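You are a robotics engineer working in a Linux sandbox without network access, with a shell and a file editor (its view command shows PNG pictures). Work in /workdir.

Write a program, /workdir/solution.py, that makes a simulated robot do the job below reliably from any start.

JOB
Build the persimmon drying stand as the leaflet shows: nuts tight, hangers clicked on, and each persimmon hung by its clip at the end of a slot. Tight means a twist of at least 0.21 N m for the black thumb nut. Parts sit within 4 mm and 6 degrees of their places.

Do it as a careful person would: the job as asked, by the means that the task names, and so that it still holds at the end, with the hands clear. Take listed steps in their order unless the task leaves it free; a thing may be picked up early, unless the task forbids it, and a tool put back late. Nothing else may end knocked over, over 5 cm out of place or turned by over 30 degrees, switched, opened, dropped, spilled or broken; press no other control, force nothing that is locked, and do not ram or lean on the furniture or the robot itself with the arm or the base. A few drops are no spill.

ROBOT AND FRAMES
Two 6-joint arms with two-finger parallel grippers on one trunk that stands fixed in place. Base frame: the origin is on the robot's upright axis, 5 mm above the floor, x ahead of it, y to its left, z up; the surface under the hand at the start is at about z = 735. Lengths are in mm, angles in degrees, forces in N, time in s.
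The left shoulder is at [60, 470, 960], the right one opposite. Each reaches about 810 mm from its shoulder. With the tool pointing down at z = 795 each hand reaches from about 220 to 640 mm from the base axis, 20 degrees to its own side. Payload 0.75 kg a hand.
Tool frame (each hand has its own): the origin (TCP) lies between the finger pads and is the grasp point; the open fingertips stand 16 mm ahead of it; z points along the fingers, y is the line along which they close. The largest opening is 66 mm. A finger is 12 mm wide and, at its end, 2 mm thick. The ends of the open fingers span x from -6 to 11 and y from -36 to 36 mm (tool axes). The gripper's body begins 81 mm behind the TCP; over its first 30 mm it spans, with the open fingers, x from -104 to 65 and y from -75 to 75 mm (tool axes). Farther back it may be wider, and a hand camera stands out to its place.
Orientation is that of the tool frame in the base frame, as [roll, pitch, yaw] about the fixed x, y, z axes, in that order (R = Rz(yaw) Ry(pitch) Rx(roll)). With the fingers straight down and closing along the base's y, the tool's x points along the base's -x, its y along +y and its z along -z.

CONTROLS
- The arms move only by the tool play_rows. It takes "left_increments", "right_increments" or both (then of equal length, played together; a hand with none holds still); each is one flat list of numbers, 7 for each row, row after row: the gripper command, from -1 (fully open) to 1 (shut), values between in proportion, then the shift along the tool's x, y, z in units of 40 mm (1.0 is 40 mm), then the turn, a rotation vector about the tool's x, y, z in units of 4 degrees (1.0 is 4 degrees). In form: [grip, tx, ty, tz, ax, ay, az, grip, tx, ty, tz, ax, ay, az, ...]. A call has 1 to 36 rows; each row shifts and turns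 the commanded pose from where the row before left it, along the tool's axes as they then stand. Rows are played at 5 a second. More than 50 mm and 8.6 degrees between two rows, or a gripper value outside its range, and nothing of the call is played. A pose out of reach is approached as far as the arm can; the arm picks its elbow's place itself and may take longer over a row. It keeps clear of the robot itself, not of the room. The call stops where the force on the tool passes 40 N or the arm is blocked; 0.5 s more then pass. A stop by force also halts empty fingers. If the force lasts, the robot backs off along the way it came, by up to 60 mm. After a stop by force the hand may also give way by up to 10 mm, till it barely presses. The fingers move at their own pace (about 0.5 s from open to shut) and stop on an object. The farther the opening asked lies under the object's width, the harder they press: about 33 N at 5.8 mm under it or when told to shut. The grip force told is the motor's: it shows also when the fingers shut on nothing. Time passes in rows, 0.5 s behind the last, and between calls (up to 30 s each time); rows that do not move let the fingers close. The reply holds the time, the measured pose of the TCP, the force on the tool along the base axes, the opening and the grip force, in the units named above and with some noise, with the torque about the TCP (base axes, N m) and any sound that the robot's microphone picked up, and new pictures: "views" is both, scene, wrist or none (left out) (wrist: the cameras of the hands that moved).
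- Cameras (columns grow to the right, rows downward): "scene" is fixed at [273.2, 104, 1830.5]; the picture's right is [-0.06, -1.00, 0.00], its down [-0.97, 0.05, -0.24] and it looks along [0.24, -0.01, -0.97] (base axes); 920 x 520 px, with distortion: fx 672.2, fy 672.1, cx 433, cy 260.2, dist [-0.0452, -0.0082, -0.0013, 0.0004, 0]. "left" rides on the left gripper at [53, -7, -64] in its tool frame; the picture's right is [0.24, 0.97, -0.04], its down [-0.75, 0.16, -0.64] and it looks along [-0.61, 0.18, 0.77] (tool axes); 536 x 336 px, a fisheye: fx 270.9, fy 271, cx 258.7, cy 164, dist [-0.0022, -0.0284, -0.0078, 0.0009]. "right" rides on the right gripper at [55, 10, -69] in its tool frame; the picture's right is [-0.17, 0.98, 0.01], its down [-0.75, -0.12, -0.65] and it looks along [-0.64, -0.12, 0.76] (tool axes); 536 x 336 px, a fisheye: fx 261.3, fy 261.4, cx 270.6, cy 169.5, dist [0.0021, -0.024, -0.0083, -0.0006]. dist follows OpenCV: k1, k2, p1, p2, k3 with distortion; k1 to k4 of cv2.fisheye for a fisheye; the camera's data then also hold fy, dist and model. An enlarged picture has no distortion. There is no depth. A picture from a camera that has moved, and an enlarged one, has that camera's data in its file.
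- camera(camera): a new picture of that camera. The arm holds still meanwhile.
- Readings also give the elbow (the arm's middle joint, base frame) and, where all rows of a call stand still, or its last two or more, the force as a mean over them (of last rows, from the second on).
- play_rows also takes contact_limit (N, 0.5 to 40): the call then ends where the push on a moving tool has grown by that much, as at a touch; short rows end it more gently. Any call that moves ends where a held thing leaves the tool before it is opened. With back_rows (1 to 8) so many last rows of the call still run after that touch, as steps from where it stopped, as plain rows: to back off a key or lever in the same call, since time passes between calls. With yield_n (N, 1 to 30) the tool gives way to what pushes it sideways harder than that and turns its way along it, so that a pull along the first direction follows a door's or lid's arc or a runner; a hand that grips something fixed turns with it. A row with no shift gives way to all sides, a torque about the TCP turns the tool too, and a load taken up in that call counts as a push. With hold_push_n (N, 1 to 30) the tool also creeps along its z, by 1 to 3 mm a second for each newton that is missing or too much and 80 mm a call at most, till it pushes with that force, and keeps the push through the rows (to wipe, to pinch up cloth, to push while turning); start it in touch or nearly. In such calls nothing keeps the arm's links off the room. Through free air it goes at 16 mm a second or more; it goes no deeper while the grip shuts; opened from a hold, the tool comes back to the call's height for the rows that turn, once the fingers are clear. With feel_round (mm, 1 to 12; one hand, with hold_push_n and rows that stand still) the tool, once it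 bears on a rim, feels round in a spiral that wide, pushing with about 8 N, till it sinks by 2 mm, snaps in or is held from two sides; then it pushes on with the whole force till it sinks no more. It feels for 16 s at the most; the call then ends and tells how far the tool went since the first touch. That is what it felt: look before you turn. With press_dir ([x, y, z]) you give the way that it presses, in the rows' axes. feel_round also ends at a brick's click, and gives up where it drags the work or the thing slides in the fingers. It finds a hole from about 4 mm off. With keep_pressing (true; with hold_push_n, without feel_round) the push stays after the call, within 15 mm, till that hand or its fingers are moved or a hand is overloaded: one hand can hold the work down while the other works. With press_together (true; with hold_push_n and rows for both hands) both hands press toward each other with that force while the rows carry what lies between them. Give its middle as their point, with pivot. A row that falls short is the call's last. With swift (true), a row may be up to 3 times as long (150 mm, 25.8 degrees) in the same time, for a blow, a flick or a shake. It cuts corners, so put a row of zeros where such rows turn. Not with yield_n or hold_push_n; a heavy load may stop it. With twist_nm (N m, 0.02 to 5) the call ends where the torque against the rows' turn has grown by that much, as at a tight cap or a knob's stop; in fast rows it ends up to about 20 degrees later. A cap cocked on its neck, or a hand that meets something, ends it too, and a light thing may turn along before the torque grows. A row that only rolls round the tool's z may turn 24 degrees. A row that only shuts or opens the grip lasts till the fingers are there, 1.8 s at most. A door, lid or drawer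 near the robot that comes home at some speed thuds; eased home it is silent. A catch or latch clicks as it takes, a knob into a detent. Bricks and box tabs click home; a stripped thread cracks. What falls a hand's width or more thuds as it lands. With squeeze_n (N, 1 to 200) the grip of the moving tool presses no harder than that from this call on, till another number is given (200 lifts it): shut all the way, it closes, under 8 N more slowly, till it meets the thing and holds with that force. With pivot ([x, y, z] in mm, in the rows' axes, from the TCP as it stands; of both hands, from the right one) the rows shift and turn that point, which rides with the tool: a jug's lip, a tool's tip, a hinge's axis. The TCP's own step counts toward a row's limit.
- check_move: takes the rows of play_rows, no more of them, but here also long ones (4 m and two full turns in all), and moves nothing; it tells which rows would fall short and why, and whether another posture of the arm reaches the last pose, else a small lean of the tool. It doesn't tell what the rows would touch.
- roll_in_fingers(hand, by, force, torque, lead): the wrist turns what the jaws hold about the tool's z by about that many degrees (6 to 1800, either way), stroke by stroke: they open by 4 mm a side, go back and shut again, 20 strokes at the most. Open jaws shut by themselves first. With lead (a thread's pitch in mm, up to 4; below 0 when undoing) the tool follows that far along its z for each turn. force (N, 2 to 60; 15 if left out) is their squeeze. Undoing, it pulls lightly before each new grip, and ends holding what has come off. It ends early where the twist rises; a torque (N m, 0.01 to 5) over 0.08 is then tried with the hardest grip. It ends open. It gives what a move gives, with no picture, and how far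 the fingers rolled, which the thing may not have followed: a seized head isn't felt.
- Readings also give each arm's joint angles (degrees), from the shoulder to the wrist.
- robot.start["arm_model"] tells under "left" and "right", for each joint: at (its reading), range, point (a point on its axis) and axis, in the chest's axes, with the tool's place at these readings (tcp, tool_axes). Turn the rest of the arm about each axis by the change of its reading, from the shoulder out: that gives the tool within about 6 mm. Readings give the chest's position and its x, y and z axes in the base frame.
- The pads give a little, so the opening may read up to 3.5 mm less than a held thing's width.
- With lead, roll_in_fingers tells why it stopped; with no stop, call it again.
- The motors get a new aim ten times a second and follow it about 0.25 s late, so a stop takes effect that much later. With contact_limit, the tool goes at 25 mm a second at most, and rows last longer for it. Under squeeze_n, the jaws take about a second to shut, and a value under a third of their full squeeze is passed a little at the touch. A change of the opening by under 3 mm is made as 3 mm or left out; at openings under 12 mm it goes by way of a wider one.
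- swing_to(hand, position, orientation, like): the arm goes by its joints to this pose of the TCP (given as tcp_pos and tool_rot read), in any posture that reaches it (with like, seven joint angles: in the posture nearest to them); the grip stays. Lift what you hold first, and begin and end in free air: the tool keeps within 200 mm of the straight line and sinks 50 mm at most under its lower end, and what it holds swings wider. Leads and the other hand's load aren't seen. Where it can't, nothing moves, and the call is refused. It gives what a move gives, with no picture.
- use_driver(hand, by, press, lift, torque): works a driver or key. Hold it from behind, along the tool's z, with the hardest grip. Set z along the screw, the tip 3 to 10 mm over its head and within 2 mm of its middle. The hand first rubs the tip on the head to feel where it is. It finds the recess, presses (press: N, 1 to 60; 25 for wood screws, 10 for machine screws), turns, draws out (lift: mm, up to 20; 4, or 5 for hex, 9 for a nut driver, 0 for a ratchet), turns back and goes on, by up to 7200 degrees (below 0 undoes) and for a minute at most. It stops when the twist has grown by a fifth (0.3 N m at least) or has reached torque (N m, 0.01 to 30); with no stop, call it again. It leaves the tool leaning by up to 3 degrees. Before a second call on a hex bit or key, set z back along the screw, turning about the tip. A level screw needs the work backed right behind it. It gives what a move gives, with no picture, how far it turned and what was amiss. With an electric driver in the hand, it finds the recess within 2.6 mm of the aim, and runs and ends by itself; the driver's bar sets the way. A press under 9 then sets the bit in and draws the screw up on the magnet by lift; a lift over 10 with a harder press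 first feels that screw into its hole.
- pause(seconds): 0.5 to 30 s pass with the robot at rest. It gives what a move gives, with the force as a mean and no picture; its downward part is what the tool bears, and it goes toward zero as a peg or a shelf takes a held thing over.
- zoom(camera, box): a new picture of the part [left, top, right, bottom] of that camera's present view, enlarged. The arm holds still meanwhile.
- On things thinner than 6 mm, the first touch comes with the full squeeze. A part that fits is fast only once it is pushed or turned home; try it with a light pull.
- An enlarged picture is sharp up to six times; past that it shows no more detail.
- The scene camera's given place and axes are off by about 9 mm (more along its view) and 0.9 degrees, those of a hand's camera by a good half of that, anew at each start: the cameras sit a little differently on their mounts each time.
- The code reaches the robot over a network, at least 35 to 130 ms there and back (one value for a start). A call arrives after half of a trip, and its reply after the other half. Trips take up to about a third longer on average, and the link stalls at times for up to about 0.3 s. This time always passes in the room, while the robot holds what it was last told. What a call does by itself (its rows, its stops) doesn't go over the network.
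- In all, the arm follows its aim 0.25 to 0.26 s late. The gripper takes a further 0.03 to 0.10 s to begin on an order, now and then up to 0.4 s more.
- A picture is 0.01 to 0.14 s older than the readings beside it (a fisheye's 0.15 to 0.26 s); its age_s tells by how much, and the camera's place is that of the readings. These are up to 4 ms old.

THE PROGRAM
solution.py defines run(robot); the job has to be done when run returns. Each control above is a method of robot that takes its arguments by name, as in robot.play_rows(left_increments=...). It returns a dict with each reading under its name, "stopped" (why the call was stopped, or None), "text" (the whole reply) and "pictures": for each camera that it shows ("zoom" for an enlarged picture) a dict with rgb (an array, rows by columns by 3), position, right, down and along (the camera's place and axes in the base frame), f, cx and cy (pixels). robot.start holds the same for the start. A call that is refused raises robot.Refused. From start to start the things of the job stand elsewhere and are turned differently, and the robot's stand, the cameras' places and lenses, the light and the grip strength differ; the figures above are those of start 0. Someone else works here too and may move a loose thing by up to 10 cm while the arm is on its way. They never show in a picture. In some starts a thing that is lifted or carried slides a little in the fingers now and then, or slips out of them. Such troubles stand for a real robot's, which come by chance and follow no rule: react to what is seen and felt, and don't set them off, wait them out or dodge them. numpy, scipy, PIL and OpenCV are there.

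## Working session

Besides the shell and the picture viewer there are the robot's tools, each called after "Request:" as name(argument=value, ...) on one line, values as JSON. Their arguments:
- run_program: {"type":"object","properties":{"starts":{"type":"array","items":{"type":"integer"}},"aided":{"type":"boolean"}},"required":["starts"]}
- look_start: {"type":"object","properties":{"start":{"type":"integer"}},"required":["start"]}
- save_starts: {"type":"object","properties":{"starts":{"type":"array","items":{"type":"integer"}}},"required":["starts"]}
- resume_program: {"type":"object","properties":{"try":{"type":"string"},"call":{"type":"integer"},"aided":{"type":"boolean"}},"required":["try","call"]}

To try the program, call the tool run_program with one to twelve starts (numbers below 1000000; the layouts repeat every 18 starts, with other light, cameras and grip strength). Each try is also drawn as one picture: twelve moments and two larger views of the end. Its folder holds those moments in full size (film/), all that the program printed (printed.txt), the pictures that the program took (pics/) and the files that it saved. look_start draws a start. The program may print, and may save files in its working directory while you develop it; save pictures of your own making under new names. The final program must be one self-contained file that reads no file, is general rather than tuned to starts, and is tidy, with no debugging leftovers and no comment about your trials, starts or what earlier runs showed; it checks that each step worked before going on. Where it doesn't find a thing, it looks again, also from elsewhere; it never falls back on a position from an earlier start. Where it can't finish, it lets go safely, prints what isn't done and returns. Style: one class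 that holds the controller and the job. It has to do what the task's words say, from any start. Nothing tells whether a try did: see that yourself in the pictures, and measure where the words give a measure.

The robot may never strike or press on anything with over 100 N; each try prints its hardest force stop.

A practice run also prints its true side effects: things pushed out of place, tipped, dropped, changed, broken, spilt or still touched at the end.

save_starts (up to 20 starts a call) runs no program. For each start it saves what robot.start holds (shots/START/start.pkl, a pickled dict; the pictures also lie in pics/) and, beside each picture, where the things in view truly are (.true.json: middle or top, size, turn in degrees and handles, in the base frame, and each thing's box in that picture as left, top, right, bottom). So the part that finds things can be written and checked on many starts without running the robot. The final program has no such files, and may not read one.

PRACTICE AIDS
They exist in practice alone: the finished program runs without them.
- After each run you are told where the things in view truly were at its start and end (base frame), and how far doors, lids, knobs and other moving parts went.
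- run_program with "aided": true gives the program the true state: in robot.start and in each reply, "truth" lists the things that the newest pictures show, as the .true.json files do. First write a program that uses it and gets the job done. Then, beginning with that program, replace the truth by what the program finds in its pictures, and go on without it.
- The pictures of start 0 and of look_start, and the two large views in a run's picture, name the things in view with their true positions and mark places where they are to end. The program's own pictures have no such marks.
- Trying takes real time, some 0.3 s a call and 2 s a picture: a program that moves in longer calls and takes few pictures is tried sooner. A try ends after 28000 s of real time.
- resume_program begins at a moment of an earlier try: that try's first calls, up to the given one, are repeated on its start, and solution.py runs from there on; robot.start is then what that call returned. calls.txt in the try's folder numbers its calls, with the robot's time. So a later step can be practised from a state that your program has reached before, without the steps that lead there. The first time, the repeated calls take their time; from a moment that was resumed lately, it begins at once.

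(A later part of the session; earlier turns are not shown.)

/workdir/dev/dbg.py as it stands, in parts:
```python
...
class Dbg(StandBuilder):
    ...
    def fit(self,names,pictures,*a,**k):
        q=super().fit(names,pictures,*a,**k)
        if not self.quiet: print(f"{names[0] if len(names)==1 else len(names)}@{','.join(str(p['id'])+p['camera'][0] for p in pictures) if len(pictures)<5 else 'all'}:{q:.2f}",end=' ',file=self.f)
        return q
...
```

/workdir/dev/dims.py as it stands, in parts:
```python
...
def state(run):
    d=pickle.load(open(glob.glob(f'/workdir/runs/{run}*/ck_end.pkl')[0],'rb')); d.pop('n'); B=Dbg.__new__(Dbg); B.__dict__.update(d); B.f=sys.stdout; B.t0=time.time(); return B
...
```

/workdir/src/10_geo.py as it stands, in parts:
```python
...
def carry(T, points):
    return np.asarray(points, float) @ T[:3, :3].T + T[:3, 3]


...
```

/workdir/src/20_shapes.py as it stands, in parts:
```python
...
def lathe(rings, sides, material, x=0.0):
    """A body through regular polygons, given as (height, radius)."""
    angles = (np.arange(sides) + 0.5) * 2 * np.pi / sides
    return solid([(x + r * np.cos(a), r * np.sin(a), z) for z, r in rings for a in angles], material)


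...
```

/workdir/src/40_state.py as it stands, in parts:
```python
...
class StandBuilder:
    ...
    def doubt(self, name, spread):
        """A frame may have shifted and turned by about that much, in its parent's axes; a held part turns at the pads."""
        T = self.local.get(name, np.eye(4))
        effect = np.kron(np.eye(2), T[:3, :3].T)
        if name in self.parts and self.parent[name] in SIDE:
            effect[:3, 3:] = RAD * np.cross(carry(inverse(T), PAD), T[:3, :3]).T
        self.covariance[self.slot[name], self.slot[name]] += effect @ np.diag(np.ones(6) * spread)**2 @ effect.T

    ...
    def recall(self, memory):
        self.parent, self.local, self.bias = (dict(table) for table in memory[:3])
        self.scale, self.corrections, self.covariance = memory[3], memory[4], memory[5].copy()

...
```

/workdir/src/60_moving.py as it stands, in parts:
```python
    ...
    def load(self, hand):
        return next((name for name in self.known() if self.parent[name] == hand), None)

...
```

```bash
cd /workdir && cat > dev/t26.py <<'E'
from dims import *
B=state('031'); B.quiet=1
def make(r1,r2,r3,r4,z1,z2,z3,z4,hr,ht):
    return [lathe([(0, 11.6), (z1,r1), (z2,r2), (z3,r3), (z4,r4), (49.5, 10)], 28, ORANGE),SHAPES0[1],SHAPES0[2],lathe([(HEAD_LOW, hr), (ht - 1.3, hr), (ht, hr-1.2)], 20, WHITE)]
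SHAPES0=list(SHAPES['persimmon'])
D=[pickle.load(open(f'/workdir/runs/031_start0/lk_{i}.pkl','rb')) for i in (159,171,183,195,207,219)]
for k,hr in ((1,7.42),(.985,7.42),(.97,7.42),(1,7.25),(.985,7.25),(.985,7.1)):
    SHAPES['persimmon']=make(23.1*k,27.7*k,27.9*k,23.4*k,6.3,17.6,31,43.8,hr,76.3); o=[]
    for mem,names,pics in D:
        B.recall(mem); n=names[0]; L=B.local[n]; B.doubt(n,SLIP); q=B.fit([n],pics); h=np.array([0,0,70*B.scale]); o.append((q,(carry(B.local[n],h)-carry(L,h))[2],gap(L,B.local[n])[1]))
    print(k,hr,*np.array(o).T)
E
cd dev && python3 t26.py
```

```text
1 7.42 [0.83 0.78 0.78 0.85 0.81 0.84] [2.44 2.75 3.48 4.08 4.65 4.81] [0.57 0.8  0.77 1.12 1.65 1.3 ]
0.985 7.42 [0.79 0.78 0.77 0.85 0.8  0.85] [0.95 1.52 2.06 2.15 2.72 2.79] [0.38 0.89 0.89 0.91 1.61 1.09]
0.97 7.42 [0.78 0.77 0.77 0.84 0.81 0.86] [-0.9   0.01  1.31  0.85  1.11  1.12] [0.72 0.85 1.34 0.84 1.45 0.95]
1 7.25 [0.86 0.79 0.76 0.83 0.8  0.84] [2.17 2.39 3.29 3.88 4.82 4.67] [0.67 1.48 0.61 0.85 1.42 1.03]
0.985 7.25 [0.82 0.77 0.76 0.83 0.79 0.84] [0.87 1.21 1.78 2.86 2.98 3.06] [0.36 0.64 0.61 0.97 1.41 0.95]
0.985 7.1 [0.84 0.75 0.74 0.81 0.79 0.82] [0.77 0.93 1.71 2.77 3.17 3.25] [0.48 0.8  0.43 0.75 1.22 0.74]
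```

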